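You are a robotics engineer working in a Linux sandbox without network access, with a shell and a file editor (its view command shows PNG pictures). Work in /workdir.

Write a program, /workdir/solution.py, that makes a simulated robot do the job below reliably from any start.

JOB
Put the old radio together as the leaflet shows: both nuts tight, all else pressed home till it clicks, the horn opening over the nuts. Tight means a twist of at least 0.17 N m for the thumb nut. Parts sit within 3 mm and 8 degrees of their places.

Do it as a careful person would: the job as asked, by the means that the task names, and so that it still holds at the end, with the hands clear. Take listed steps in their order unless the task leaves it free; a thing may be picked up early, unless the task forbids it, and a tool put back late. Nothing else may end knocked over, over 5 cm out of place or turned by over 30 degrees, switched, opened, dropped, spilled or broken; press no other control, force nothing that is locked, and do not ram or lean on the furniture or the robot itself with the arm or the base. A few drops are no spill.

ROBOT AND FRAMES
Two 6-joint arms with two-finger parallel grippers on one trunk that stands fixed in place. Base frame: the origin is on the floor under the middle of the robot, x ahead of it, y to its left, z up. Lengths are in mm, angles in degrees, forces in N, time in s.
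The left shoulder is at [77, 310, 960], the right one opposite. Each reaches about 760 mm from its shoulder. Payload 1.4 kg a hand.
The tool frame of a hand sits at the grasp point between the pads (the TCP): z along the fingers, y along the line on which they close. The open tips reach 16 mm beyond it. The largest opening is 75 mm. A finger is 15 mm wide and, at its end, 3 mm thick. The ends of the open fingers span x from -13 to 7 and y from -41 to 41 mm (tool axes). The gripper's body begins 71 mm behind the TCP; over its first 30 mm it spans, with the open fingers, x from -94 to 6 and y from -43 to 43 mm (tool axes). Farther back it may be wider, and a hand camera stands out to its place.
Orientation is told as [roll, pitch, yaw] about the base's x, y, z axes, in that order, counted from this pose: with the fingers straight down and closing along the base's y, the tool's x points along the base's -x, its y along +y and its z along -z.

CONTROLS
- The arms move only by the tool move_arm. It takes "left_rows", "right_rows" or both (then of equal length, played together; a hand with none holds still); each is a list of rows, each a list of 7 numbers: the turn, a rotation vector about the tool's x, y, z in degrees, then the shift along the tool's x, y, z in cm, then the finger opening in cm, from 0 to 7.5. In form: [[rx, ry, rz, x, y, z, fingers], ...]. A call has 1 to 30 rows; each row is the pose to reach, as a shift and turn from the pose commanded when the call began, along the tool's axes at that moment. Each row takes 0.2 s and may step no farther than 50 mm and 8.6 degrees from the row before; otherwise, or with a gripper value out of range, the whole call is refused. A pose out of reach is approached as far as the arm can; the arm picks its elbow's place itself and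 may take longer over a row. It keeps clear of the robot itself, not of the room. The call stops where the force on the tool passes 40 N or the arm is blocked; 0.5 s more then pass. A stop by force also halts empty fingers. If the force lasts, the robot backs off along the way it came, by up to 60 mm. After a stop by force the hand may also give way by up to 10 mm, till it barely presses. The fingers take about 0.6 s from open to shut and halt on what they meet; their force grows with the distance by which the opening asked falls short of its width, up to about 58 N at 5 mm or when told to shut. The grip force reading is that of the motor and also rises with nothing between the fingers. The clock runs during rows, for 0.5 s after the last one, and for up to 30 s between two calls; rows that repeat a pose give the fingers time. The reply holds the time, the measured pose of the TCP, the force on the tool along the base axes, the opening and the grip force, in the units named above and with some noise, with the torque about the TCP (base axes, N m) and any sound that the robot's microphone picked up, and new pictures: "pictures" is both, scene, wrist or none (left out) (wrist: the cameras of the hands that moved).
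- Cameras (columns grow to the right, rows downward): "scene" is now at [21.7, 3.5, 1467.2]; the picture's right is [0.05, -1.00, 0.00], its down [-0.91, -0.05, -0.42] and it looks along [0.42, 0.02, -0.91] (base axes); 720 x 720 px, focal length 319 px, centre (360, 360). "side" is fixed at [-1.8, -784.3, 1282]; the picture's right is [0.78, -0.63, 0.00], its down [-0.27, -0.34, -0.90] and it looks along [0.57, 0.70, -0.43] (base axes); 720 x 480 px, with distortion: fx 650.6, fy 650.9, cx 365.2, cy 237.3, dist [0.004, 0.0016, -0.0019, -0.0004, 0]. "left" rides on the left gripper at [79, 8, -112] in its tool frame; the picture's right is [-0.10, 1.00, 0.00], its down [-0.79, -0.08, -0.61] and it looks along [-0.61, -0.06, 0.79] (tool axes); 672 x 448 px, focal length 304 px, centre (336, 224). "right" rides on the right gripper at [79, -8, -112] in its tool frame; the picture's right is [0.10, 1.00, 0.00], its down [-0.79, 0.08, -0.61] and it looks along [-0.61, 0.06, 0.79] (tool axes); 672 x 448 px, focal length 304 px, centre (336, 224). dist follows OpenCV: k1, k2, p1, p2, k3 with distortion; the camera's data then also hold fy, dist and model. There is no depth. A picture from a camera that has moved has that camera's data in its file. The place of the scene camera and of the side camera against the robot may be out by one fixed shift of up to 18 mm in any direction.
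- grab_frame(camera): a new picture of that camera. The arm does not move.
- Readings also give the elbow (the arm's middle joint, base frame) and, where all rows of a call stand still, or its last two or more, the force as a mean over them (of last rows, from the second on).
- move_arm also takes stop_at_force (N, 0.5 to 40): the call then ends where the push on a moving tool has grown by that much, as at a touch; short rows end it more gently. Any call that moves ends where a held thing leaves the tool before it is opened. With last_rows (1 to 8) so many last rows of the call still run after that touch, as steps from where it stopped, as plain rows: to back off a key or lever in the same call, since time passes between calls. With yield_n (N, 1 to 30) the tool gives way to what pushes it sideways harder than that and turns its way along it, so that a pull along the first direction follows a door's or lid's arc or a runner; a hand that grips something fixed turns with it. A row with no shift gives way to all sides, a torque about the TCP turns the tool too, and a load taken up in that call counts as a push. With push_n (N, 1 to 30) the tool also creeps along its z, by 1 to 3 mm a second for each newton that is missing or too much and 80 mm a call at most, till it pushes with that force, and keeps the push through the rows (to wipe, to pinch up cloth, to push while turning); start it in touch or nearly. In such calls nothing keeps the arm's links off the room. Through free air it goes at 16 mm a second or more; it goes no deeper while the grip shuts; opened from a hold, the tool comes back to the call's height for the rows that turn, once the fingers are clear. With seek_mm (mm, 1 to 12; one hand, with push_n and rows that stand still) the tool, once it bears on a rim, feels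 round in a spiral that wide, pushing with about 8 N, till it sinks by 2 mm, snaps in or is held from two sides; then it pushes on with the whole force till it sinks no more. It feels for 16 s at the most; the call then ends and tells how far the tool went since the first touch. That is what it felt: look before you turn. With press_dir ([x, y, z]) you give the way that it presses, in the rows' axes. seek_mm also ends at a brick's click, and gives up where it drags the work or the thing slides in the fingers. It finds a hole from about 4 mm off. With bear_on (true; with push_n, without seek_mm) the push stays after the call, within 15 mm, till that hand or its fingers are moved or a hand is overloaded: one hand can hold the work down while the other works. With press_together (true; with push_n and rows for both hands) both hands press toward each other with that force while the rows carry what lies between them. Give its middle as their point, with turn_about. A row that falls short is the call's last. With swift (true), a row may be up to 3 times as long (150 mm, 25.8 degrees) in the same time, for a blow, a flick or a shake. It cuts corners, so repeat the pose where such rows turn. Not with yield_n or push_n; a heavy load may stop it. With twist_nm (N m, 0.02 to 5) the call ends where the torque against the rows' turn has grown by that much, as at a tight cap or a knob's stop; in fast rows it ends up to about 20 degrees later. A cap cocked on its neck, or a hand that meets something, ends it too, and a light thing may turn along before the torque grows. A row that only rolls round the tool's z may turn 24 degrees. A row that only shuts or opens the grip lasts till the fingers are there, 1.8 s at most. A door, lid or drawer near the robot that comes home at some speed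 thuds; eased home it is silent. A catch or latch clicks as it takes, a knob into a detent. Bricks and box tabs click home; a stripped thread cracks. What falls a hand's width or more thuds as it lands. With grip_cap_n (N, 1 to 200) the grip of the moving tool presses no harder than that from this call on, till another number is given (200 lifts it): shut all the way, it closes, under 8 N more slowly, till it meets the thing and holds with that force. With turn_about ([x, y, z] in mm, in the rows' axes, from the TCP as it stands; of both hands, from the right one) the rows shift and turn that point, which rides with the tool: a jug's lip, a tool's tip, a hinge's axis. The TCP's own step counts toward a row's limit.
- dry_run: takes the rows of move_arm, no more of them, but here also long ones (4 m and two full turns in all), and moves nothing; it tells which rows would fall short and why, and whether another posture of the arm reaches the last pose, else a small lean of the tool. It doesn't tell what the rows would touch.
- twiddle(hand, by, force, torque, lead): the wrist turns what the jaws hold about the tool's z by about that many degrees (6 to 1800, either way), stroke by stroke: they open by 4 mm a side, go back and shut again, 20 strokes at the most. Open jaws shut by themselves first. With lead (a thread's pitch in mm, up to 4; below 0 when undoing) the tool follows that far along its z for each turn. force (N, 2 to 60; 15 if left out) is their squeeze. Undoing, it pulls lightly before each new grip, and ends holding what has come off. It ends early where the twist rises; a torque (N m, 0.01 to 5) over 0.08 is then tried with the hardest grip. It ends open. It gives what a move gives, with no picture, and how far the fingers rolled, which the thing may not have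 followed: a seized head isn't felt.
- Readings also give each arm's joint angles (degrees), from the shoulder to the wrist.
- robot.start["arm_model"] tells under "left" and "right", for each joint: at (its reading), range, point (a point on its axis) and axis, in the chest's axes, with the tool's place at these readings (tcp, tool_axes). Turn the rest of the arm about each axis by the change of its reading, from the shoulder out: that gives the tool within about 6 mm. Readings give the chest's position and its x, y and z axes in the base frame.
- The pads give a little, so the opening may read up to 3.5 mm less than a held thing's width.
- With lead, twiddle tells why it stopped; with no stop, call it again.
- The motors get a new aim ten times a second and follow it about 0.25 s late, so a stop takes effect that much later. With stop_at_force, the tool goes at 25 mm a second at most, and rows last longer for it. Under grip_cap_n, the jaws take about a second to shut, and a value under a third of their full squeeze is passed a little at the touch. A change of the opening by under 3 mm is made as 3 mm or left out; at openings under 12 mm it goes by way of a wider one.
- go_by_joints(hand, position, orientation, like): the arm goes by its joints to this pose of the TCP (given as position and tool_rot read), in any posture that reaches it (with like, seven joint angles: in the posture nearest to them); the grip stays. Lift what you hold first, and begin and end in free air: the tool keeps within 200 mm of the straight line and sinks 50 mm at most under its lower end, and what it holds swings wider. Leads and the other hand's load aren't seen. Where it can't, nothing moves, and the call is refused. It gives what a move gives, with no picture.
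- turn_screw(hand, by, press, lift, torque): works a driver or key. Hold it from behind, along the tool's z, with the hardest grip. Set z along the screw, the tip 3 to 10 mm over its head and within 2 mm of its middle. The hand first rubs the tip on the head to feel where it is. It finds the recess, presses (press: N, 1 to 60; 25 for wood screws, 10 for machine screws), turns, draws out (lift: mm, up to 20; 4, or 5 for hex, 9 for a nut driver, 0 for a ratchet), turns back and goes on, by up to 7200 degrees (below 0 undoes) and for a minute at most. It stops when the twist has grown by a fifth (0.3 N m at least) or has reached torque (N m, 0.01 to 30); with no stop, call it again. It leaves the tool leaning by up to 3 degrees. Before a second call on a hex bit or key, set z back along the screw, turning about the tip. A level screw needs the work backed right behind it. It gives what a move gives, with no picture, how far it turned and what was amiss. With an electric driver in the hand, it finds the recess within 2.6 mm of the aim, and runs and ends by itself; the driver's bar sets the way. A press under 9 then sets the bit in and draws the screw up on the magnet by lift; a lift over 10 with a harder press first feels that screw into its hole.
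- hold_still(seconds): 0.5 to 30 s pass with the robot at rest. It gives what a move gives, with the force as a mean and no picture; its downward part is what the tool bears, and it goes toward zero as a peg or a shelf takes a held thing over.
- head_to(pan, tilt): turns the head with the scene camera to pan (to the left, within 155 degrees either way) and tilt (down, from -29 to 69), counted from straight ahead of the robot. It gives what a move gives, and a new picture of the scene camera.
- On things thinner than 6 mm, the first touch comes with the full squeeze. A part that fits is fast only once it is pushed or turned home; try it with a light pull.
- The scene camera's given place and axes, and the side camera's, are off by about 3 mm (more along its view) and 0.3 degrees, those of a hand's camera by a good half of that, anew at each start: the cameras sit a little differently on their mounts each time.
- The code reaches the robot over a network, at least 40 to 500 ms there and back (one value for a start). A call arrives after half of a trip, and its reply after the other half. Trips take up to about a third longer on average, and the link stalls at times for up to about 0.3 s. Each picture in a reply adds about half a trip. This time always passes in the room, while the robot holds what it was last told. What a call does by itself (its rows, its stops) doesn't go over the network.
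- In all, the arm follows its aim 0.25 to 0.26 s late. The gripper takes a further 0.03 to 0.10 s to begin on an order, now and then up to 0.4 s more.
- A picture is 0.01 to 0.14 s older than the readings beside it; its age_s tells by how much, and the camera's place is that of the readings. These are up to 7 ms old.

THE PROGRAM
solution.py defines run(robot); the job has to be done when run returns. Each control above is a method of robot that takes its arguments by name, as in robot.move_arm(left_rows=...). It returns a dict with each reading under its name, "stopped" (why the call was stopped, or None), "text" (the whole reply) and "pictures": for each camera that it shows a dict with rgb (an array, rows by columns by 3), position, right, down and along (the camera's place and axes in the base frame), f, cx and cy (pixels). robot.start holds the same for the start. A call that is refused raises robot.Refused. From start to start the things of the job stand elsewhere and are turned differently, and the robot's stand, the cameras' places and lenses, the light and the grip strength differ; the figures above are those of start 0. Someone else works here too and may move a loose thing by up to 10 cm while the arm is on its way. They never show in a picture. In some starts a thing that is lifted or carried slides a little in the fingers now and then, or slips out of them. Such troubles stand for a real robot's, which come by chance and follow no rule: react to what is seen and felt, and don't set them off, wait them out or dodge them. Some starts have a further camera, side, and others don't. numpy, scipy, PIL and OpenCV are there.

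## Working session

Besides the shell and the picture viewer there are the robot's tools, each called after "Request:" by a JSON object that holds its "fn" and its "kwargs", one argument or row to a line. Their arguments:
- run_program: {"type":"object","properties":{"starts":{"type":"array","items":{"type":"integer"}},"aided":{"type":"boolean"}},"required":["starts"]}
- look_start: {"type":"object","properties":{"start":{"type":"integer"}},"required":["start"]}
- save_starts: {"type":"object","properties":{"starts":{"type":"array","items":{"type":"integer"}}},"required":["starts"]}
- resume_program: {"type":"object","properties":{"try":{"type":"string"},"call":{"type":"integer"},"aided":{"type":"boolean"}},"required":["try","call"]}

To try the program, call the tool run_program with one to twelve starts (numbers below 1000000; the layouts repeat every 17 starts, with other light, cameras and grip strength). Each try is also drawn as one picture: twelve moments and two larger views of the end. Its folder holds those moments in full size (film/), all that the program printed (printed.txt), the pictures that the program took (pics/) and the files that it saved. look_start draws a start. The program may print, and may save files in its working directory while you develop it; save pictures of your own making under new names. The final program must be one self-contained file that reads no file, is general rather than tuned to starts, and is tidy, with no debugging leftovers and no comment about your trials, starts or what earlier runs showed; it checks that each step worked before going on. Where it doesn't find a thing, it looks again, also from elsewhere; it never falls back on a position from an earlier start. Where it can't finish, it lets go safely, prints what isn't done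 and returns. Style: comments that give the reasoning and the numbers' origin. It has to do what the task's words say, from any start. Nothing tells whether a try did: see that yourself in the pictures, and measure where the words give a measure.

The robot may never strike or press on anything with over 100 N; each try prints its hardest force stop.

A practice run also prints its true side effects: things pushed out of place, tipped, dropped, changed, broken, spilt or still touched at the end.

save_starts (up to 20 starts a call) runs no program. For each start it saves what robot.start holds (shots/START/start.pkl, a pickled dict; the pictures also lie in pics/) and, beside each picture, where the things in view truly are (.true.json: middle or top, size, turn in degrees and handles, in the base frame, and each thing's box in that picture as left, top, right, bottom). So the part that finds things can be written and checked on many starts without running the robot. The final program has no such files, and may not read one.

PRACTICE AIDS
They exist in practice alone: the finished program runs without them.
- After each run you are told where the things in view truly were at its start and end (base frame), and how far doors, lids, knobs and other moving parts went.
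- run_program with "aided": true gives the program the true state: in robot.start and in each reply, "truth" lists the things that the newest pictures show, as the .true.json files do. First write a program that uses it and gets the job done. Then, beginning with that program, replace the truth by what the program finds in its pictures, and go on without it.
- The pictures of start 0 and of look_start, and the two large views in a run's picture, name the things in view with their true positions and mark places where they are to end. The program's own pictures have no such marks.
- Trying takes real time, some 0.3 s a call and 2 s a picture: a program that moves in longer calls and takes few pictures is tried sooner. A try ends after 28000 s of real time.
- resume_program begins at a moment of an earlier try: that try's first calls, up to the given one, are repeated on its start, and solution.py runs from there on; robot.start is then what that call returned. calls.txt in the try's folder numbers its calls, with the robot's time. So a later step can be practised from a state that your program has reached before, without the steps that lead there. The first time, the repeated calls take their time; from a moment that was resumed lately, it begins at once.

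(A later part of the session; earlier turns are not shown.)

```bash
cd /workdir; cat src/c_vision.py; cat src/z_debug.py
```

```text
# ---------------------------------------------------------------------------------------------
# Seeing. A shape is first matched by its colours, then fitted by its edges.
# ---------------------------------------------------------------------------------------------

# log(red / green), log(green / blue) and log(brightness), each less the table's, so that a
# camera's cast and the light drop out. Mean and spread of the pixels of each material.
PALETTE = [
    (WOOD, 0.8, (0.00, 0.00, -0.02), (0.02, 0.03, 0.10)),
    (WOOD, 0.2, (0.02, 0.01, -0.40), (0.03, 0.04, 0.22)),
    (BRASS, 0.5, (0.01, 0.30, -0.28), (0.05, 0.14, 0.22)),
    (BRASS, 0.2, (0.16, 0.62, -0.78), (0.07, 0.17, 0.18)),
    (BRASS, 0.3, (-0.07, 0.18, 0.08), (0.05, 0.14, 0.20)),
    (BLACK, 0.5, (0.00, 0.00, -1.15), (0.08, 0.15, 0.38)),
    (BLACK, 0.5, (-0.14, -0.25, -0.90), (0.05, 0.08, 0.32)),
    (CHROME, 0.6, (-0.17, -0.27, -0.36), (0.04, 0.06, 0.38)),
    (CHROME, 0.4, (-0.04, -0.07, -0.55), (0.05, 0.08, 0.24)),
    (RED, 1.0, (0.55, -0.19, -0.40), (0.16, 0.08, 0.25)),
    (GREEN, 1.0, (-0.54, -0.01, -0.55), (0.13, 0.07, 0.30)),
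    (BLUE, 1.0, (-0.41, -0.65, -0.45), (0.10, 0.11, 0.30)),
    (BROWN, 0.5, (0.10, -0.08, -0.58), (0.05, 0.07, 0.18)),
    (BROWN, 0.5, (0.13, 0.16, -1.00), (0.07, 0.12, 0.30)),
    (CREAM, 0.65, (-0.13, -0.14, 0.13), (0.04, 0.05, 0.20)),
    (CREAM, 0.35, (-0.05, -0.03, -0.40), (0.03, 0.04, 0.20)),
    (WHITE, 1.0, (-0.20, -0.31, 0.30), (0.03, 0.05, 0.14)),
    (PANEL, 1.0, (-0.15, -0.29, -0.82), (0.04, 0.06, 0.34)),
    (PINE, 1.0, (-0.02, -0.01, 0.09), (0.02, 0.03, 0.06)),
]
# Glossy things partly take on the look of what they mirror: material, look, share.
GLOSS = [(BROWN, CHROME, 0.12), (BROWN, CREAM, 0.12), (BLACK, CHROME, 0.15), (RED, BROWN, 0.15),
         (CHROME, WHITE, 0.1)]


class View:
    """A picture, the pose of its camera (x right, y down, z ahead) and which pixels count."""

    def __init__(self, picture, T=None):
        if T is None:
            axes = np.array([picture[k] for k in ("right", "down", "along")]).T
            T = rigid(pose(axes, picture["position"]))
        self.T, self.f = T, picture["f"]
        self.centre = np.array([picture["cx"], picture["cy"]]) - 0.5
        self.rgb = cv2.GaussianBlur(picture["rgb"].astype(np.float32), (0, 0), 0.6)
        self.free = np.pad(np.ones(np.array(self.rgb.shape[:2]) - 2, np.uint8), 1)
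        self.wood = self.tone = self.evidence = None
        # How sharply the picture changes along x and along y, and the product of both, against
        # the sharpest change nearby. A change of hue counts double, as shading hardly alters it.
        grey = self.rgb.mean(2, keepdims=True)
        hues = np.dstack([grey, 1.15 * (self.rgb - grey)])
        along_y, along_x = np.gradient(hues, axis=(0, 1)) / (cv2.blur(grey, (7, 7))[..., None] + 20)
        ridges = np.stack([(along_x ** 2).sum(2), (along_y ** 2).sum(2), (along_x * along_y).sum(2)])
        self.ridges = ridges / (cv2.dilate(ridges[0] + ridges[1], np.ones((5, 5))) + 0.035 ** 2)

    @property
    def eye(self):
        return self.T[:3, 3]

    def project(self, points):
        p = carry(inv(self.T), points)
        return p[..., :2] / np.maximum(p[..., 2:], 20) * self.f + self.centre, p[..., 2]

    def ray(self, pixels):
        flat = (np.asarray(pixels) - self.centre) / self.f
        return unit(np.concatenate([flat, np.ones(flat.shape[:-1] + (1,))], -1) @ self.T[:3, :3].T)

    def on_level(self, pixels, z):
        ray = self.ray(pixels)
        return self.eye + ray * (z - self.eye[2]) / np.minimum(ray[..., 2:], -1e-3)

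    def at(self, image, pixels):
        """The image's values at these pixels, zero outside of it."""
        u, v = np.round(pixels).astype(int).T
        inside = (u >= 0) & (v >= 0) & (u < image.shape[1]) & (v < image.shape[0])
        return (image[v * inside, u * inside].T * inside).T

    def hide_hull(self, points, margin):
        pixels, depth = self.project(points)
        if depth.max() > 20:
            hull = cv2.convexHull(np.round(np.clip(pixels, -5000, 5000)).astype(np.int32))
            cv2.fillConvexPoly(self.free, hull, 0)
            cv2.polylines(self.free, [hull], True, 0, 2 * margin + 1)

    def hide_balls(self, centres, radii):
        for pixel, depth, radius in zip(*self.project(centres), radii):
            if depth > 20:
                cv2.circle(self.free, tuple(map(int, pixel)), int(radius * self.f / depth) + 2, 0, -1)

    def covered(self, shape, points, margin, before=np.inf):
        """The pixels that a thing's points cover, up to the depth `before`, with a margin in mm."""
        pixels, depth = self.project(points)
        some = (depth > 20) & (depth < before) & (self.at(self.free + 1, pixels) > 0)
        covered = np.zeros_like(self.free)
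        if some.any():
            covered[tuple(np.round(pixels[some]).astype(int).T[::-1])] = 1
            scale = self.f / max(np.median(depth[some]), 60)
            size = 2 * int(round((margin + 0.5 * shape.fine) * scale)) + 1
            covered = cv2.dilate(covered, np.ones((size, size)))
        return covered > 0

    def hide(self, shape, points, margin, before=np.inf):
        self.free[self.covered(shape, points, margin, before)] = 0

    def hide_sunk(self, shape, T, level, margin):
        """Hides what of a thing lies below a level, as in its socket."""
        facing = ((carry(inv(T), self.eye) - shape.points) * shape.normals).sum(1) > 0
        points = carry(T, shape.points[facing])
        self.hide(shape, points[points[:, 2] < level], margin)

    def read_colours(self, table_points, wood=None, usual=True):
        """Weighs for each pixel and material how much better it fits than the picture's mix.

        Only the `usual` pixels are asked for that mix and for the table's colour. That colour is
        read at `table_points`; where too few of them show, `wood` stands for it.
        """
        r, g, b = np.log(self.rgb + 8).transpose(2, 0, 1)
        tone = np.dstack([r - g, g - b, np.log(self.rgb.mean(2) + 8)])
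        (pixels, depth), usual = self.project(table_points), self.free * usual > 0
        seen = self.at(tone, pixels[(depth > 20) & self.at(usual, pixels)])
        if len(seen) >= 60 or wood is None:
            # Shadows and most things are darker than the table.
            wood = np.median(seen[seen[:, 2] >= np.percentile(seen[:, 2], 35)], 0)
        self.wood, self.tone = wood, tone - wood
        fits = np.zeros((PINE + 1,) + self.free.shape, np.float32)
        for colour, share, mean, spread in PALETTE:
            off = (((self.tone - np.float32(mean)) / np.float32(spread)) ** 2).sum(2)
            # Student's t with five degrees of freedom forgives glints and mixed pixels.
            fits[colour] += (1 + off / 5) ** -4 * float(share / np.prod(spread))
        for colour, look, share in GLOSS:
            fits[colour] += share * fits[look]
        fits += 0.05
        some = fits[:, ::4, ::4][:, usual[::4, ::4]]
        mix = np.maximum((some / some.sum(0)).sum(1) / (some.shape[1] + 1), 0.04)
        self.evidence = np.log(0.15 + 0.85 * fits / np.tensordot(mix / mix.sum(), fits, 1))

    def cover(self, shape, T, step):
        """The pixels, `step` apart, that the shape covers, the material at each and its point."""
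        rays = unit(shape.points - carry(inv(T), self.eye))
        facing = (rays * shape.normals).sum(1)
        front, points = np.flatnonzero(facing < 0), carry(T, shape.points)
        pixels, depth = self.project(points[front])
        order = np.argsort(depth)
        cells = np.round(pixels[order] / step).astype(int)
        first = np.unique(cells @ [1, 100000], return_index=True)[1]
        # Where chrome mirrors what lies below it, its colour tells nothing.
        mirrored = (rays - 2 * facing[:, None] * shape.normals) @ T[2, :3]
        first = first[((shape.colours != CHROME) | (mirrored > -0.04))[front[order[first]]]]
        return cells[first] * step, shape.colours[front[order[first]]], points[front[order[first]]]

    def match(self, shape, poses, reach, grain=None):
        """The best of the poses, each also slid in the picture by up to `reach` mm.

        Gives the pose, the slide in pixels, the sum of the evidence and the agreeing share.
        """
        middle = carry(poses[0], shape.middle)
        scale = self.f / max(self.project(middle)[1], 60)
        step = int(max(1, round(scale * (grain or shape.radius / 20))))
        n = int(np.ceil(reach * scale / step))
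        covers = [self.cover(shape, T, step) for T in poses]
        pixels = np.vstack([c[0] for c in covers])
        size = np.array(self.free.shape[::-1])
        low = np.clip(pixels.min(0), -n * step, size) - n * step
        high = np.clip(pixels.max(0), 0, size + n * step) + n * step
        u, v = [np.arange(a, max(b, a + 2 * n * step) + 1, step) for a, b in zip(low, high)]
        inside = np.outer((v >= 0) & (v < size[1]), (u >= 0) & (u < size[0]))
        rows, columns = np.ix_(np.clip(v, 0, size[1] - 1), np.clip(u, 0, size[0] - 1))
        evidence = self.evidence[:, rows, columns] * (self.free[rows, columns] * inside)
        windows = sliding_window_view(evidence, (2 * n + 1, 2 * n + 1), (1, 2))
        # Of equally good slides the shortest is wanted.
        slides = np.stack(np.meshgrid(*[np.arange(-n, n + 1)] * 2), -1)
        toll = 0.02 * np.linalg.norm(slides, axis=2)
        best = (poses[0], np.zeros(2), -np.inf, 0.0)
        for T, (pixels, colours, _) in zip(poses, covers):
            cells = (pixels - low) // step - n
            some = ((cells >= 0) & (cells < windows.shape[2:0:-1])).all(1)
            each = windows[colours[some], cells[some, 1], cells[some, 0]]
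            sums = each.sum(0) - toll
            k = np.unravel_index(sums.argmax(), sums.shape)
            if sums[k] * step ** 2 > best[2]:
                each = each[:, k[0], k[1]]
                share = (each > 0).sum() / max((each != 0).sum(), 0.4 * len(pixels))
                best = (T, slides[k] * step, sums[k] * step ** 2, share)
        return best

    def slid(self, shape, T, slide, how):
        """The pose moved by `slide` pixels: on its "level", "across" the view, or "swung"."""
        middle = carry(T, shape.middle)
        pixel = self.project(middle)[0]
        if how == "level":
            return shift(self.on_level(pixel + slide, middle[2]) - self.on_level(pixel, middle[2])) @ T
        swung = swing(self.ray(pixel), self.ray(pixel + slide), self.eye)
        return swung @ T if how == "swung" else shift(carry(swung, middle) - middle) @ T

    def weigh(self, shape, T, moves):
        """How well colours and edges bear out the shape after each of these small moves from T."""
        scale = self.f / max(self.project(carry(T, shape.middle))[1], 60)
        step = max(1, scale * shape.radius / 16, 1.5 * scale * shape.fine)
        _, colours, inside = self.cover(shape, T, step)
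        outline, normals = shape.edges(carry(inv(T), self.eye))
        nx, ny = unit((normals @ T[:3, :3].T @ self.T[:3, :3])[:, :2]).T

        def spots(points):
            p = (inv(self.T) @ moves)[:, :3] @ np.r_[points.T, np.ones((1, len(points)))]
            u, v = (p[:, :2] / np.maximum(p[:, 2:], 20) * self.f).transpose(1, 0, 2)
            u, v = [np.clip(a + c + 0.5, 0, size - 1).astype(int)
                    for a, c, size in zip((u, v), self.centre, self.free.shape[::-1])]
            return v, u, self.free[v, u]

        v, u, free = spots(inside)
        colour = (self.evidence[colours, v, u] * free).sum(1) * (step / scale) ** 2
        v, u, free = spots(carry(T, outline))
        xx, yy, xy = self.ridges[:, v, u]
        across = xx * nx ** 2 + yy * ny ** 2 + 2 * xy * nx * ny
        edge = (np.maximum(3 * across - 2 * (xx + yy), 0) * free).sum(1) * 2 * shape.fine
        # 25 square mm of colour or 3 mm of edge count as one piece of evidence.
        return colour / 25 + edge / 3

    def hunt(self, shape, T, frame, spread, others=()):
        """The pose near T that this view and any others bear out best, and its score; `spread`
        as in fit().

        Moves are drawn at random, each lot round the best tenth of the last.
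        """
        random, spread = np.random.default_rng(0), np.array(spread, float)
        sixes, now = random.normal(0, 1.3, (900, 6)), pose()
        for lot in range(7):
            moves = frame @ shift(sixes[:, 3:] * spread[3:]) @ turn(sixes[:, :3] * spread[:3]) @ inv(frame)
            scores = sum(view.weigh(shape, now @ T, moves @ inv(now)) for view in (self, *others))
            scores -= 0.5 * (sixes ** 2).sum(1)
            order = np.argsort(-scores)
            best, now = sixes[order[:30]], moves[order[0]]
            mixes = random.normal(0, 1.25 / np.sqrt(30), (270, 30))
            sixes = np.vstack([best, best[:8].mean(0) + mixes @ (best - best.mean(0))])
        return now @ T, scores.max()

    def fit(self, shape, T, frame, spread, widths, known=0):
        """Moves the pose till the shape's edges lie on the picture's.

        spread: how unsure the pose is about (degrees) and along (mm) the axes of `frame`.
        known:  the weight matrix of another picture that the pose has been fitted to already.
        widths: how far off, in pixels, an edge is sought in each round.
        Gives the pose, the share of the visible edge that was found, and the weight matrix that
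        the picture lends to these six moves.
        """
        total, prior = np.zeros(6), np.diag(1 / np.array(spread, float) ** 2) + known
        for width in widths:
            points, normals = shape.edges(carry(inv(T), self.eye))
            points, normals = carry(T, points), normals @ T[:3, :3].T
            pixels, depth = self.project(points)
            seen = (depth > 40) & (self.at(self.free, pixels) > 0)
            if seen.sum() < 12:
                return T, 0.0, np.zeros((6, 6))
            points, normals, pixels, depth = points[seen], normals[seen], pixels[seen], depth[seen]
            across = (normals @ self.T[:3, :3])[:, :2]
            steps = np.arange(-3 * width - 0.5, 3 * width + 0.6, 0.5)
            # Nearer than the fingertips, the shape's own errors outgrow a pixel.
            coarse = np.maximum(140 / depth, 1)
            probes = pixels[:, None] + steps[:, None] * (unit(across) * coarse[:, None])[:, None]
            rgb = cv2.remap(self.rgb, probes.astype(np.float32), None, cv2.INTER_LINEAR,
                            borderMode=cv2.BORDER_REPLICATE)
            change = rgb[:, 2:] - rgb[:, :-2]
            grey = change.mean(2, keepdims=True)
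            # A change of hue counts double, as shading and glints hardly alter it.
            sharp = grey[..., 0] ** 2 + 4 * ((change - grey) ** 2).mean(2)
            sharp /= (rgb.mean((1, 2))[:, None] + 20) ** 2
            pull = (sharp / (sharp.max(1, keepdims=True) + 0.03 ** 2)) ** 2
            pull *= np.exp(-0.5 * (steps[1:-1] / width) ** 2)
            off, found = (pull @ steps[1:-1]) / (pull.sum(1) + 1e-9), pull.max(1)
            slopes = normals * (self.f / depth / np.linalg.norm(across, axis=1))[:, None]
            slopes = slopes @ frame[:3, :3]
            slopes = np.c_[np.radians(np.cross(carry(inv(frame), points), slopes)), slopes]
            # Errors along an edge go together, so all points count as 40 at most, each good to
            # 0.3 px in the picture and to 0.2 mm in the shape.
            weights = found * min(1, 40 / (found.sum() + 1e-9)) / (0.3 ** 2 + (0.2 * self.f / depth) ** 2)
            weight = slopes.T @ (slopes * weights[:, None])
            move = np.linalg.solve(weight + prior, slopes.T @ (weights * off * coarse) - prior @ total)
            total += move
            T = rigid(frame @ shift(move[3:]) @ turn(move[:3]) @ inv(frame) @ T)
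        # A few points of edge fit anywhere.
        return T, np.sum((found > 0.4) & (np.abs(off) < 0.7)) / max(len(off), 30), weight


import os, pickle, time, traceback
np.set_printoptions(precision=1, suppress=True, linewidth=200)
_LOG = open("log.txt", "a")
_N = [0]


def say(*a):
    print("%6.1f" % (time.time() - _T0[0]), *a, file=_LOG, flush=True)


_T0 = [time.time()]


def _six(T):
    return "%s %s" % (T[:3, 3], turn_of(T))


def _overlay(view, items, name, text="", pad=25, size=(420, 320), flip=True):
    im = np.clip(view.rgb, 0, 255).astype(np.uint8)
    im[view.free == 0] = im[view.free == 0] * .75 + (0, 0, 40)
    uv = np.vstack([view.project(carry(T, s.edges(carry(inv(T), view.eye))[0]))[0] for s, T in items] + [np.zeros((0, 2))])
    wh = np.array(im.shape[1::-1])
    uv = uv[((uv >= 0) & (uv < wh)).all(1)]
    lo, hi = (np.zeros(2, int), wh) if len(uv) == 0 else (np.clip(uv.min(0) - pad, 0, wh - 20).astype(int), (uv.max(0) + pad).astype(int))
    im = im[lo[1]:hi[1], lo[0]:hi[0]]
    k = min(size[0] / im.shape[1], size[1] / im.shape[0])
    im = cv2.resize(im, None, fx=k, fy=k, interpolation=cv2.INTER_CUBIC)
    for a in np.round((uv - lo + .5) * k - .5).astype(int):
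        if 0 <= a[0] < im.shape[1] and 0 <= a[1] < im.shape[0]:
            im[a[1]:a[1] + 1 + (k > 2), a[0]:a[0] + 1 + (k > 2)] = (0, 255, 255)
    im = np.ascontiguousarray(im[::-1, ::-1] if flip else im)
    _N[0] += 1
    cv2.putText(im, "%d %s %s" % (_N[0], name, text), (3, 13), 0, .45, (255, 255, 0), 1, cv2.LINE_AA)
    os.makedirs("o", exist_ok=True)
    cv2.imwrite("o/%04d_%s.jpg" % (_N[0], name), im[:, :, ::-1], [1, 92])
    return "#%d" % _N[0]


def TRACE(what, *a):
    if what in ("socket", "loose", "held", "calibration", "seated", "horn"):
        text = " ".join("%.2f" % x for x in a[3:])
        say("  ", what, _overlay(a[0], [a[1:3]], what, text), text, a[2][:3, 3], "z", np.round(a[2][:3, 2], 2).tolist())
    elif what == "horns":
        for view, found in zip(a[0], a[3]):
            TRACE("horn", view, a[1], a[2], found)
    elif what == "survey":
        view = View(a[1])
        view.T = a[0].head_error @ view.T
        say(what, _overlay(view, a[0].standing(), what, size=(1100, 500), flip=False), "cabinet", _six(a[0].cabinet),
            [t.kind.name for t in a[0].things if t.T is None and t.place is None])
    elif what == "look":
        os.makedirs("looks", exist_ok=True)
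        spy = a[1].robot
        pickle.dump(dict(_state(a[0], [a[1]]), hand=a[1].name, reply={k: v for k, v in a[1].reply.items() if k != "pictures"}, truth=spy.last.get("truth"),
                         picture=dict(spy.last["pictures"][a[1].name], rgb=cv2.imencode(".jpg", spy.last["pictures"][a[1].name]["rgb"][:, :, ::-1], [1, 98, cv2.IMWRITE_JPEG_SAMPLING_FACTOR, cv2.IMWRITE_JPEG_SAMPLING_FACTOR_444])[1])),
                    open("looks/%04d.pkl" % spy.n, "wb"))
        say("   look", spy.n)
    elif what in ("dip", "light", "push"):
        arm, seat, r = a[0], a[1], a[0].reply
        if what == "push" and arm.held.kind is HORN and "truth" in arm.robot.start:
            truth = arm.robot.grab_frame(camera="left" if arm.name == "right" else "right").get("truth") or []
            a += ([(t["centre"], t["yaw"], t["tilt"]) for t in truth if "horn" in t["name"]], (arm.strained - seat @ inv(arm.grip))[:3, 3])
        say("   ", what, a[2:] if what == "push" else a[3], "->", (arm.part - seat)[:3, 3] - (0 if what == "push" else a[2] * Z), "turn", turn_of(arm.part @ inv(seat)), "F", r[arm.name + "_ft_force"], "T", r[arm.name + "_wrist_torque"], "lag", arm.command - arm.q, arm.heard)
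    elif what == "lined up":
        say("  lined up: tilt %.0f" % angle(a[1].tool()[:3, 2], -Z), "eye", (inv(a[0].bench.cabinet) @ a[1].camera(a[1].q))[:3, 3] - (inv(a[0].bench.cabinet) @ a[2])[:3, 3], "gap", a[1].opening)
        if not a[3]:
            keep_state(a[0], "lined%d" % a[0].bench.things.index(a[1].held))
    elif what == "fitted":
        w, arm, thing = a
        view = w.bench.look(arm)
        cab = w.bench.find_socket(view, arm, thing.place[:3, 3])
        if cab is not None:
            seat = cab @ thing.place
            T, found, _ = view.fit(thing.kind.shape, seat, seat, (2, 2, 2, 2, 2, 4), (3, 3, 2, 2, 1, 1, 1))
            TRACE("seated", view, thing.kind.shape, T, found)
            say("FITTED", thing.kind.name, "rel", _six(inv(seat) @ T), "truth", _truth_off(w, thing))
        keep_state(w, "done%d" % w.bench.things.index(thing))
    elif what == "nut":
        w, arm, thing, tight = a
        truth = []
        if tight or thing.turned > 1800:
            w.robot.grab_frame(camera=arm.name)
            truth = _truth_off(w, thing)
        say("  nut turned", thing.turned, "tight", tight, truth)
    elif what == "SETBACK" and not isinstance(a[0], Setback):
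        say("SETBACK CRASH", "".join(traceback.format_exception(a[0])))
    elif what == "errors":
        say("  ", what, a[0].name, a[0].errors, "rms %.2f" % np.sqrt(np.mean(a[1] ** 2)))
    elif what == "plan":
        G = a[0].kind.grips[a[2]]
        say("PLAN", a[0].kind.name, "LR"[a[1]], "grip", a[2], "at", G[:3, 3], "z", np.round(G[:3, 2], 2).tolist(), "cost %.1f take %.1f put %.1f" % a[3:6], "final" if a[6] else "spare")
    else:
        say(" ", what, *[_six(x) if isinstance(x, np.ndarray) and x.shape == (4, 4) else "%s gap %.1f" % (x.name, x.opening) if isinstance(x, Arm)
                         else x.kind.name if isinstance(x, Thing) else "%.2f" % x if isinstance(x, float) else x for x in a])


class Spy:
    """Logs every call and keeps the pictures' data."""

    def __init__(self, robot):
        self.robot, self.start, self.Refused, self.n, self.last = robot, robot.start, robot.Refused, 0, robot.start
        self.calls = open("replies.txt", "a")

    def __getattr__(self, name):
        def call(**kw):
            r = self.last = getattr(self.robot, name)(**kw)
            self.n += 1
            opts = {k: (len(v) if k.endswith("rows") and isinstance(v, list) else np.round(v, 2).tolist() if isinstance(v, list) else v) for k, v in kw.items()}
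            print("=== %d %s %s\n%s" % (self.n, name, opts, r["text"]), file=self.calls, flush=True)
            if r.get("stopped"):
                say("  call", self.n, "STOPPED", r["stopped"])
            return r
        return call


def _state(bench, arms):
    return dict(bench={k: v for k, v in vars(bench).items() if k not in ("things", "before")}, things=[(t.T, t.place) for t in bench.things], turned=[t.turned for t in bench.things],
                arms=[dict(errors=a.errors, gap=a.gap, aim=a.aim, command=a.command, wood=a.wood, grip=a.grip, anchor=a.anchor, taken=a.taken, held=bench.things.index(a.held) if a.held else None) for a in arms])


def _truth_off(w, thing):
    word = thing.kind.name.split()[-1]
    truth = w.robot.last.get("truth") or []
    return [(t["centre"], t["yaw"], t["tilt"]) for t in truth if word in t["name"] and np.linalg.norm((np.array(t["centre"]) - (w.bench.cabinet @ thing.place)[:3, 3])[:2]) < 30]


def keep_state(w, name):
    pickle.dump(dict(_state(w.bench, w.arms), before=w.bench.before.astype(np.uint8)), open("state_%s.pkl" % name, "wb"))
    say("STATE", name, "call", w.robot.n)


def load_state(w, path):
    state = pickle.load(open(path, "rb"))
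    vars(w.bench).update(state["bench"])
    w.bench.before = state.get("before")
    for t, (T, place) in zip(w.bench.things, state["things"]):
        t.T, t.place = T, place
    for t, turned in zip(w.bench.things, state.get("turned", [])):
        t.turned = turned
    for a, s in zip(w.arms, state["arms"]):
        vars(a).update(s, held=None if s["held"] is None else w.bench.things[s["held"]])
```

```bash
cd /workdir; cat src/d_arm.py
```

```text
# ---------------------------------------------------------------------------------------------
# The arms. Joints: swing, shoulder, elbow, wrist pitch, wrist yaw, roll. The lengths and
# ranges are those of robot.start["arm_model"].
# ---------------------------------------------------------------------------------------------

UPPER_ARM, FOREARM, WRIST, HAND = 264.0, np.array([245.0, 0, 60]), 74.0, np.array([44, 0, 166.3])
FINGERS_DOWN = np.diag([-1.0, 1, -1, 1])
STRETCHED = np.degrees(np.arctan2(FOREARM[2], FOREARM[0]))
# Besides the ranges: the elbow grows sluggish within 12 degrees of straight, and near a wrist
# yaw of 90 the pitch and the roll fall into one line.
JOINTS_LOW = np.array([-100, -86, STRETCHED + 12, -88, -78, -118])
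JOINTS_HIGH = np.array([100, 116, 170, 88, 78, 118])
# How far each joint's friction lets the command stand off before it follows, in degrees.
JOINT_PLAY = np.array([0.05, 0.18, 0.18, 0.2, 0.24, 0.18])
# The joints as springs, in N m per degree: the turn of the command that a measured push takes.
STIFFNESS = np.radians([290, 290, 280, 10.5, 10.5, 10.5])


class Setback(Exception):
    """A step went wrong in a way that another try may mend."""


def about(axis, degrees):
    """turn() for one of the three axes, quick on large stacks."""
    i, j = (axis + 1) % 3, (axis + 2) % 3
    T = np.zeros(np.shape(degrees) + (4, 4))
    T[..., axis, axis] = T[..., 3, 3] = 1
    T[..., i, i] = T[..., j, j] = np.cos(np.radians(degrees))
    T[..., j, i] = np.sin(np.radians(degrees))
    T[..., i, j] = -T[..., j, i]
    return T


def finger_section(z):
    """A finger is a wedge: its extent along the tool's x, and its thickness, at this z."""
    return -1 - 0.85 * (16 - z), 7.0, np.interp(z, [-49, -18, 16], [25, 6, 3])


def hand_balls():
    """Balls that fill the shut hand and its camera: x, y, z in the tool's frame, the radius,
    and the share of the opening by which each moves along y."""
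    balls = []
    for z in (14.5, 11, 7, 2, -4, -11, -18, -27, -38, -50, -62):
        back, front, thick = finger_section(z)
        r = thick / 2
        for x in spaced(back + r, front - r, max(4, (16 - z) / 3)):
            balls += [(x, side * r, z, r, side / 2) for side in (-1, 1)]
    balls += [(-88, side * 12, -64, 12, side / 2) for side in (-1, 1)]
    balls += [(x, y, -83, 19, 0) for x, y in grid((-76, -54, -32, -10), (-25, 0, 25))]
    balls += [(x, y, z, 9, 0) for x, y, z in grid((-87, 1), (-36, 36), (-72, -94))]
    balls += [(-44, 0, -120, 38, 0), (-44, 0, -166, 50, 0), (10, 0, -130, 14, 0),
              (35, 0, -128, 14, 0), (60, 0, -125, 16, 0), (85, 0, -120, 29, 0)]
    return np.array(balls, float)


HAND_BALLS = hand_balls()


def hand_at(gap):
    return HAND_BALLS[:, :3] + np.multiply.outer(gap, np.outer(HAND_BALLS[:, 4], Y))


def hand_hulls(gap):
    """Convex pieces, in the tool's frame, of what the hand hides from its own camera."""
    def section(z, side):
        back, front, thick = finger_section(z)
        return grid((back, front), side * (gap / 2 + np.array([0, thick])), [z])

    return [grid((-94, 8), (-45, 45), (-66, -110))] + [
        np.vstack([section(z, side) for z in zs])
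        for side in (-1, 1) for zs in ((16, -18), (-18, -49, -71))]


class Arm:
    """One arm. Joint angles are as the motors read them; tool poses are the calibrated ones."""

    def __init__(self, robot, name):
        self.robot, self.name, self.side = robot, name, 1 if name == "left" else -1
        self.base = np.array([60, 300 * self.side, 960.0])
        self.parked = np.array([55 * self.side, 0, 90, 80, 0, 0.0])
        self.reply, self.gap = robot.start, 75.0
        # The joint angles last aimed at, and the command that was given for them.
        self.aim = self.command = self.q
        # Where the camera is meant to sit, from the task's figures.
        s = self.side
        axes = np.array([[-0.098 * s, 0.9952, 0], [-0.7868, -0.0773 * s, -0.6124],
                         [-0.6094, -0.0603 * s, 0.7906]]).T
        self.mount = rigid(pose(axes, (79, 7.7 * s, -112.3)))
        # Calibrated: joint offsets (6), the base's shift, the camera's shift and its turn.
        self.errors = np.zeros(15)
        # The table's colour in this camera; the thing in the hand, its pose in the tool as it was
        # taken or has slid to, and that pose as last seen.
        self.wood = self.held = self.anchor = self.grip = None
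        # The poses of part and tool when it was taken, and the sounds since they were last asked.
        self.taken, self.heard = None, ""

    def links(self, q, errors=None):
        """The frames of the elbow, the wrist's pitch joint and the tool."""
        errors = self.errors if errors is None else errors
        q = np.moveaxis(q + errors[:6], -1, 0)
        elbow = (shift(self.base + errors[6:9]) @ about(2, q[0]) @ shift(20 * X) @ about(1, q[1])
                 @ shift(UPPER_ARM * Z) @ about(1, q[2] - 90))
        wrist = elbow @ shift(FOREARM) @ about(1, q[3] - 90)
        return elbow, wrist, (wrist @ shift(-WRIST * Z) @ about(0, q[4]) @ FINGERS_DOWN
                              @ about(2, q[5]) @ shift(HAND))

    def tool(self, q=None, errors=None):
        return self.links(self.q if q is None else q, errors)[2]

    def camera(self, q, errors=None):
        errors = self.errors if errors is None else errors
        return self.tool(q, errors) @ shift(errors[9:12]) @ self.mount @ turn(errors[12:])

    def joints(self, T, errors=None):
        """The joint angles for tool poses; the elbow comes out near 0 for those out of reach."""
        errors = self.errors if errors is None else errors
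        centre, x, z = carry(T, -HAND) - self.base - errors[6:9], T[..., :3, 0], T[..., :3, 2]
        swung = np.arctan2(centre[..., 1], centre[..., 0])
        out = np.stack([np.cos(swung), np.sin(swung), 0 * swung], -1)
        left = np.cross(Z, out)
        yaw = (z * left).sum(-1)
        along = unit(z - left * yaw[..., None])
        ahead = (along * out).sum(-1)
        r, h = (centre * out).sum(-1) - 20 - WRIST * ahead, centre[..., 2] - WRIST * along[..., 2]
        fore = np.linalg.norm(FOREARM)
        cos = (r * r + h * h - UPPER_ARM ** 2 - fore ** 2) / (2 * UPPER_ARM * fore)
        bend = np.arccos(np.clip(cos, -1, 1))
        shoulder = np.arctan2(r, h) - np.arctan2(fore * np.sin(bend), UPPER_ARM + fore * np.cos(bend))
        elbow = bend + np.radians(STRETCHED)
        pitch = np.arctan2(-along[..., 2], ahead) - shoulder - elbow + np.pi / 2
        x0 = np.cross(left, along)
        roll = np.arctan2((x * np.cross(z, x0)).sum(-1), (x * x0).sum(-1))
        return np.degrees(np.stack([swung, shoulder, elbow * (cos < 1), pitch,
                                    np.arcsin(np.clip(yaw, -1, 1)), roll], -1)) - errors[:6]

    def slack(self, q):
        """Degrees left to the nearest end of a range, as the joint reads and as it stands."""
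        off = self.errors[:6]
        return np.minimum(q + np.minimum(off, 0) - JOINTS_LOW,
                          JOINTS_HIGH - q - np.maximum(off, 0)).min(-1)

    def balls(self, q, gap, loaded=False):
        """Centres and radii of balls round hand, wrist, forearm and, if loaded, the held part."""
        elbow, wrist, tool = self.links(q)
        groups = [(carry(tool, hand_at(gap)), HAND_BALLS[:, 3]),
                  (carry(wrist, [(0, 0, 0), (45, 0, -30), (50, 0, -74)]), [55, 38, 38]),
                  (carry(elbow, [(110, 0, 60), (175, 0, 60)]), [48, 48])]
        if loaded:
            points = carry(self.grip, self.held.kind.shape.sparse)
            groups.append((carry(tool, points), np.ones(len(points))))
        return np.concatenate([g[0] for g in groups], -2), np.concatenate([g[1] for g in groups])

    @property
    def q(self):
        """The joints' readings, by way of the tool's pose, which is given more finely."""
        rot = Rotation.from_euler("xyz", self.reply[self.name + "_tool_rot"], degrees=True)
        read = pose(rot.as_matrix(), self.reply[self.name + "_position"]) @ FINGERS_DOWN
        return self.joints(read, np.zeros(15))

    @property
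    def opening(self):
        return self.reply[self.name + "_finger_gap"]

    @property
    def torque(self):
        return np.array(self.reply[self.name + "_wrist_torque"])

    @property
    def away(self):
        return np.abs(self.q - self.parked).max() < 3

    @property
    def part(self):
        """The held part's pose."""
        return self.tool() @ self.grip

    @property
    def loaded(self):
        """No grip is narrower than 11 mm, and the pads give by 3.5 mm at most."""
        return self.held is not None and self.opening > 6

    def play(self, commands, gaps=None, **options):
        """Gives the joints these commands, a row each. Tells whether the call ran through."""
        read = self.tool(np.vstack([self.command, commands]), np.zeros(15))
        moves = inv(read[0]) @ read[1:]
        gaps = np.clip(np.broadcast_to(self.gap if gaps is None else gaps, len(moves)), 0, 75)
        rows = np.c_[turn_of(moves), moves[:, :3, 3] / 10, gaps / 10]
        try:
            self.reply = self.robot.move_arm(**{self.name + "_rows": rows.tolist()}, **options)
        except self.robot.Refused as refusal:
            self.aim = self.q
            raise Setback(f"a move was refused ({refusal})")
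        self.gap, self.command = gaps[-1], commands[-1]
        self.heard += str(self.reply.get("heard", ""))
        # A stop, or a row out of reach, makes the measured pose the commanded one.
        if self.reply["stopped"] or "is now the measured" in self.reply["text"]:
            self.aim = self.command = self.q
        return not self.reply["stopped"]

    def led(self, path):
        """The commands that take the joints along a path: each leads its joint by its play."""
        lead, leads = np.clip(self.command - self.aim, -JOINT_PLAY, JOINT_PLAY), []
        for step in np.diff(np.vstack([self.aim, path]), axis=0):
            lead = np.clip(lead + 6 * step, -JOINT_PLAY, JOINT_PLAY)
            leads.append(lead)
        return path + leads

    def follow(self, path, free=True, **options):
        """Goes through these joint angles, a row each; `free` if it ends touching nothing."""
        # After a push the command may be more than a row away from where the joints stand.
        rows = int(self.effort(np.array([self.command, path[0]]))[0]) + 1
        path = np.vstack([np.linspace(self.command, path[0], rows + 1)[1:], path[1:]])
        for first in range(0, len(path), 30):
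            some = path[first:first + 30]
            commands, self.aim = self.led(some), some[-1]
            if not self.play(commands, **options):
                return False
        if free:
            # What is still missing is sag. Booking the command as if it had been meant for where
            # the arm has got to makes up for that from here on.
            self.aim, self.command = self.q, self.command + self.q - self.aim
        return True

    def effort(self, path):
        """Each step in rows. One may take 50 mm and 8.6 degrees, less some room for the lead."""
        tools = self.tool(path)
        return np.max([np.linalg.norm(np.diff(tools[:, :3, 3], axis=0), axis=1) / 44,
                       np.linalg.norm(turn_of(inv(tools[:-1]) @ tools[1:]), axis=1) / 7.2,
                       np.abs(np.diff(path, axis=0)).max(1) / 8], 0)

    def paced(self, path, speed):
        """Rows along a closely sampled path that ease in and out, at a share of the top speed."""
        done = np.r_[0, np.cumsum(self.effort(path) / speed + 1e-9)]
        steps = np.r_[0.5, np.ones(max(0, int(np.ceil(done[-1] - 1.3)))), 0.6, 0.2, 0]
        marks = np.cumsum(steps) / steps.sum() * done[-1]
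        return np.array([np.interp(marks, done, column) for column in path.T]).T

    def travel(self, path, speed=1.0, **options):
        return self.follow(self.paced(np.vstack([self.command, path]), speed), **options)

    def reaching(self, tools):
        """The joint angles for a row of tool poses that starts nearby."""
        path = self.joints(tools)
        # The soft ends of the ranges lie some degrees inside the real ones.
        if self.slack(path).min() < min(-3, self.slack(self.q) - 1):
            raise Setback("the way is out of reach")
        return path

    def straight(self, *poses, speed=0.3, **options):
        ends = (self.tool(),) + poses
        tools = np.concatenate([line(A, B, 4, 2) for A, B in zip(ends, poses)])
        return self.travel(self.reaching(tools), speed, **options)

    def wound(self, q, force, point=(0, 0, 0)):
        """The command that pushes with this force (N, a vector) while the joints stand at q.

        A plain move downward would fold the soft wrist and shove the part sideways. So each joint
        is wound up by just the torque that the force, through `point` of the tool, asks of it.
        """
        tools = self.tool(q[..., None, :] + np.vstack([np.zeros(6), 0.01 * np.eye(6)]))
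        work = (carry(tools, point) * force[..., None, :]).sum(-1) / 1000
        return q + (work[..., 1:] - work[..., :1]) / np.radians(0.01) / STIFFNESS

    @property
    def thrust(self):
        """The way to push: down, or toward the horn's plug, as the horn would swivel otherwise."""
        return unit(self.part[:3, 3] - self.tool()[:3, 3]) if self.held.kind is HORN else -Z

    def bear(self, T, force):
        """Aims the held part at the pose T nearby and pushes it down."""
        self.aim = self.joints(T @ inv(self.grip))
        wound = np.clip(self.wound(self.aim, force * self.thrust, self.grip[:3, 3]),
                        JOINTS_LOW - (0, 0, 8, 0, 0, 0), JOINTS_HIGH)
        return self.play(self.paced(np.linspace(self.command, wound, 10), 0.5))

    @property
    def strained(self):
        """The tool's pose under a push: the gears give by 7 % of the lag, which no reading shows."""
        return self.tool(self.q - 0.07 * (self.command - self.q))

    def couple(self, force):
        """The torque on the held part beyond that of this push. Readings are good to 0.15 N m."""
        lever = (self.part[:3, 3] - self.tool()[:3, 3]) / 1000
        torque = self.torque + np.cross(lever, force * self.thrust)
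        return torque - np.clip(torque, -0.15, 0.15)

    def fingers(self, gap, **options):
        self.play(np.tile(self.command, (2, 1)), gap, **options)

    def picture(self):
        return self.robot.grab_frame(camera=self.name)["pictures"][self.name]
```

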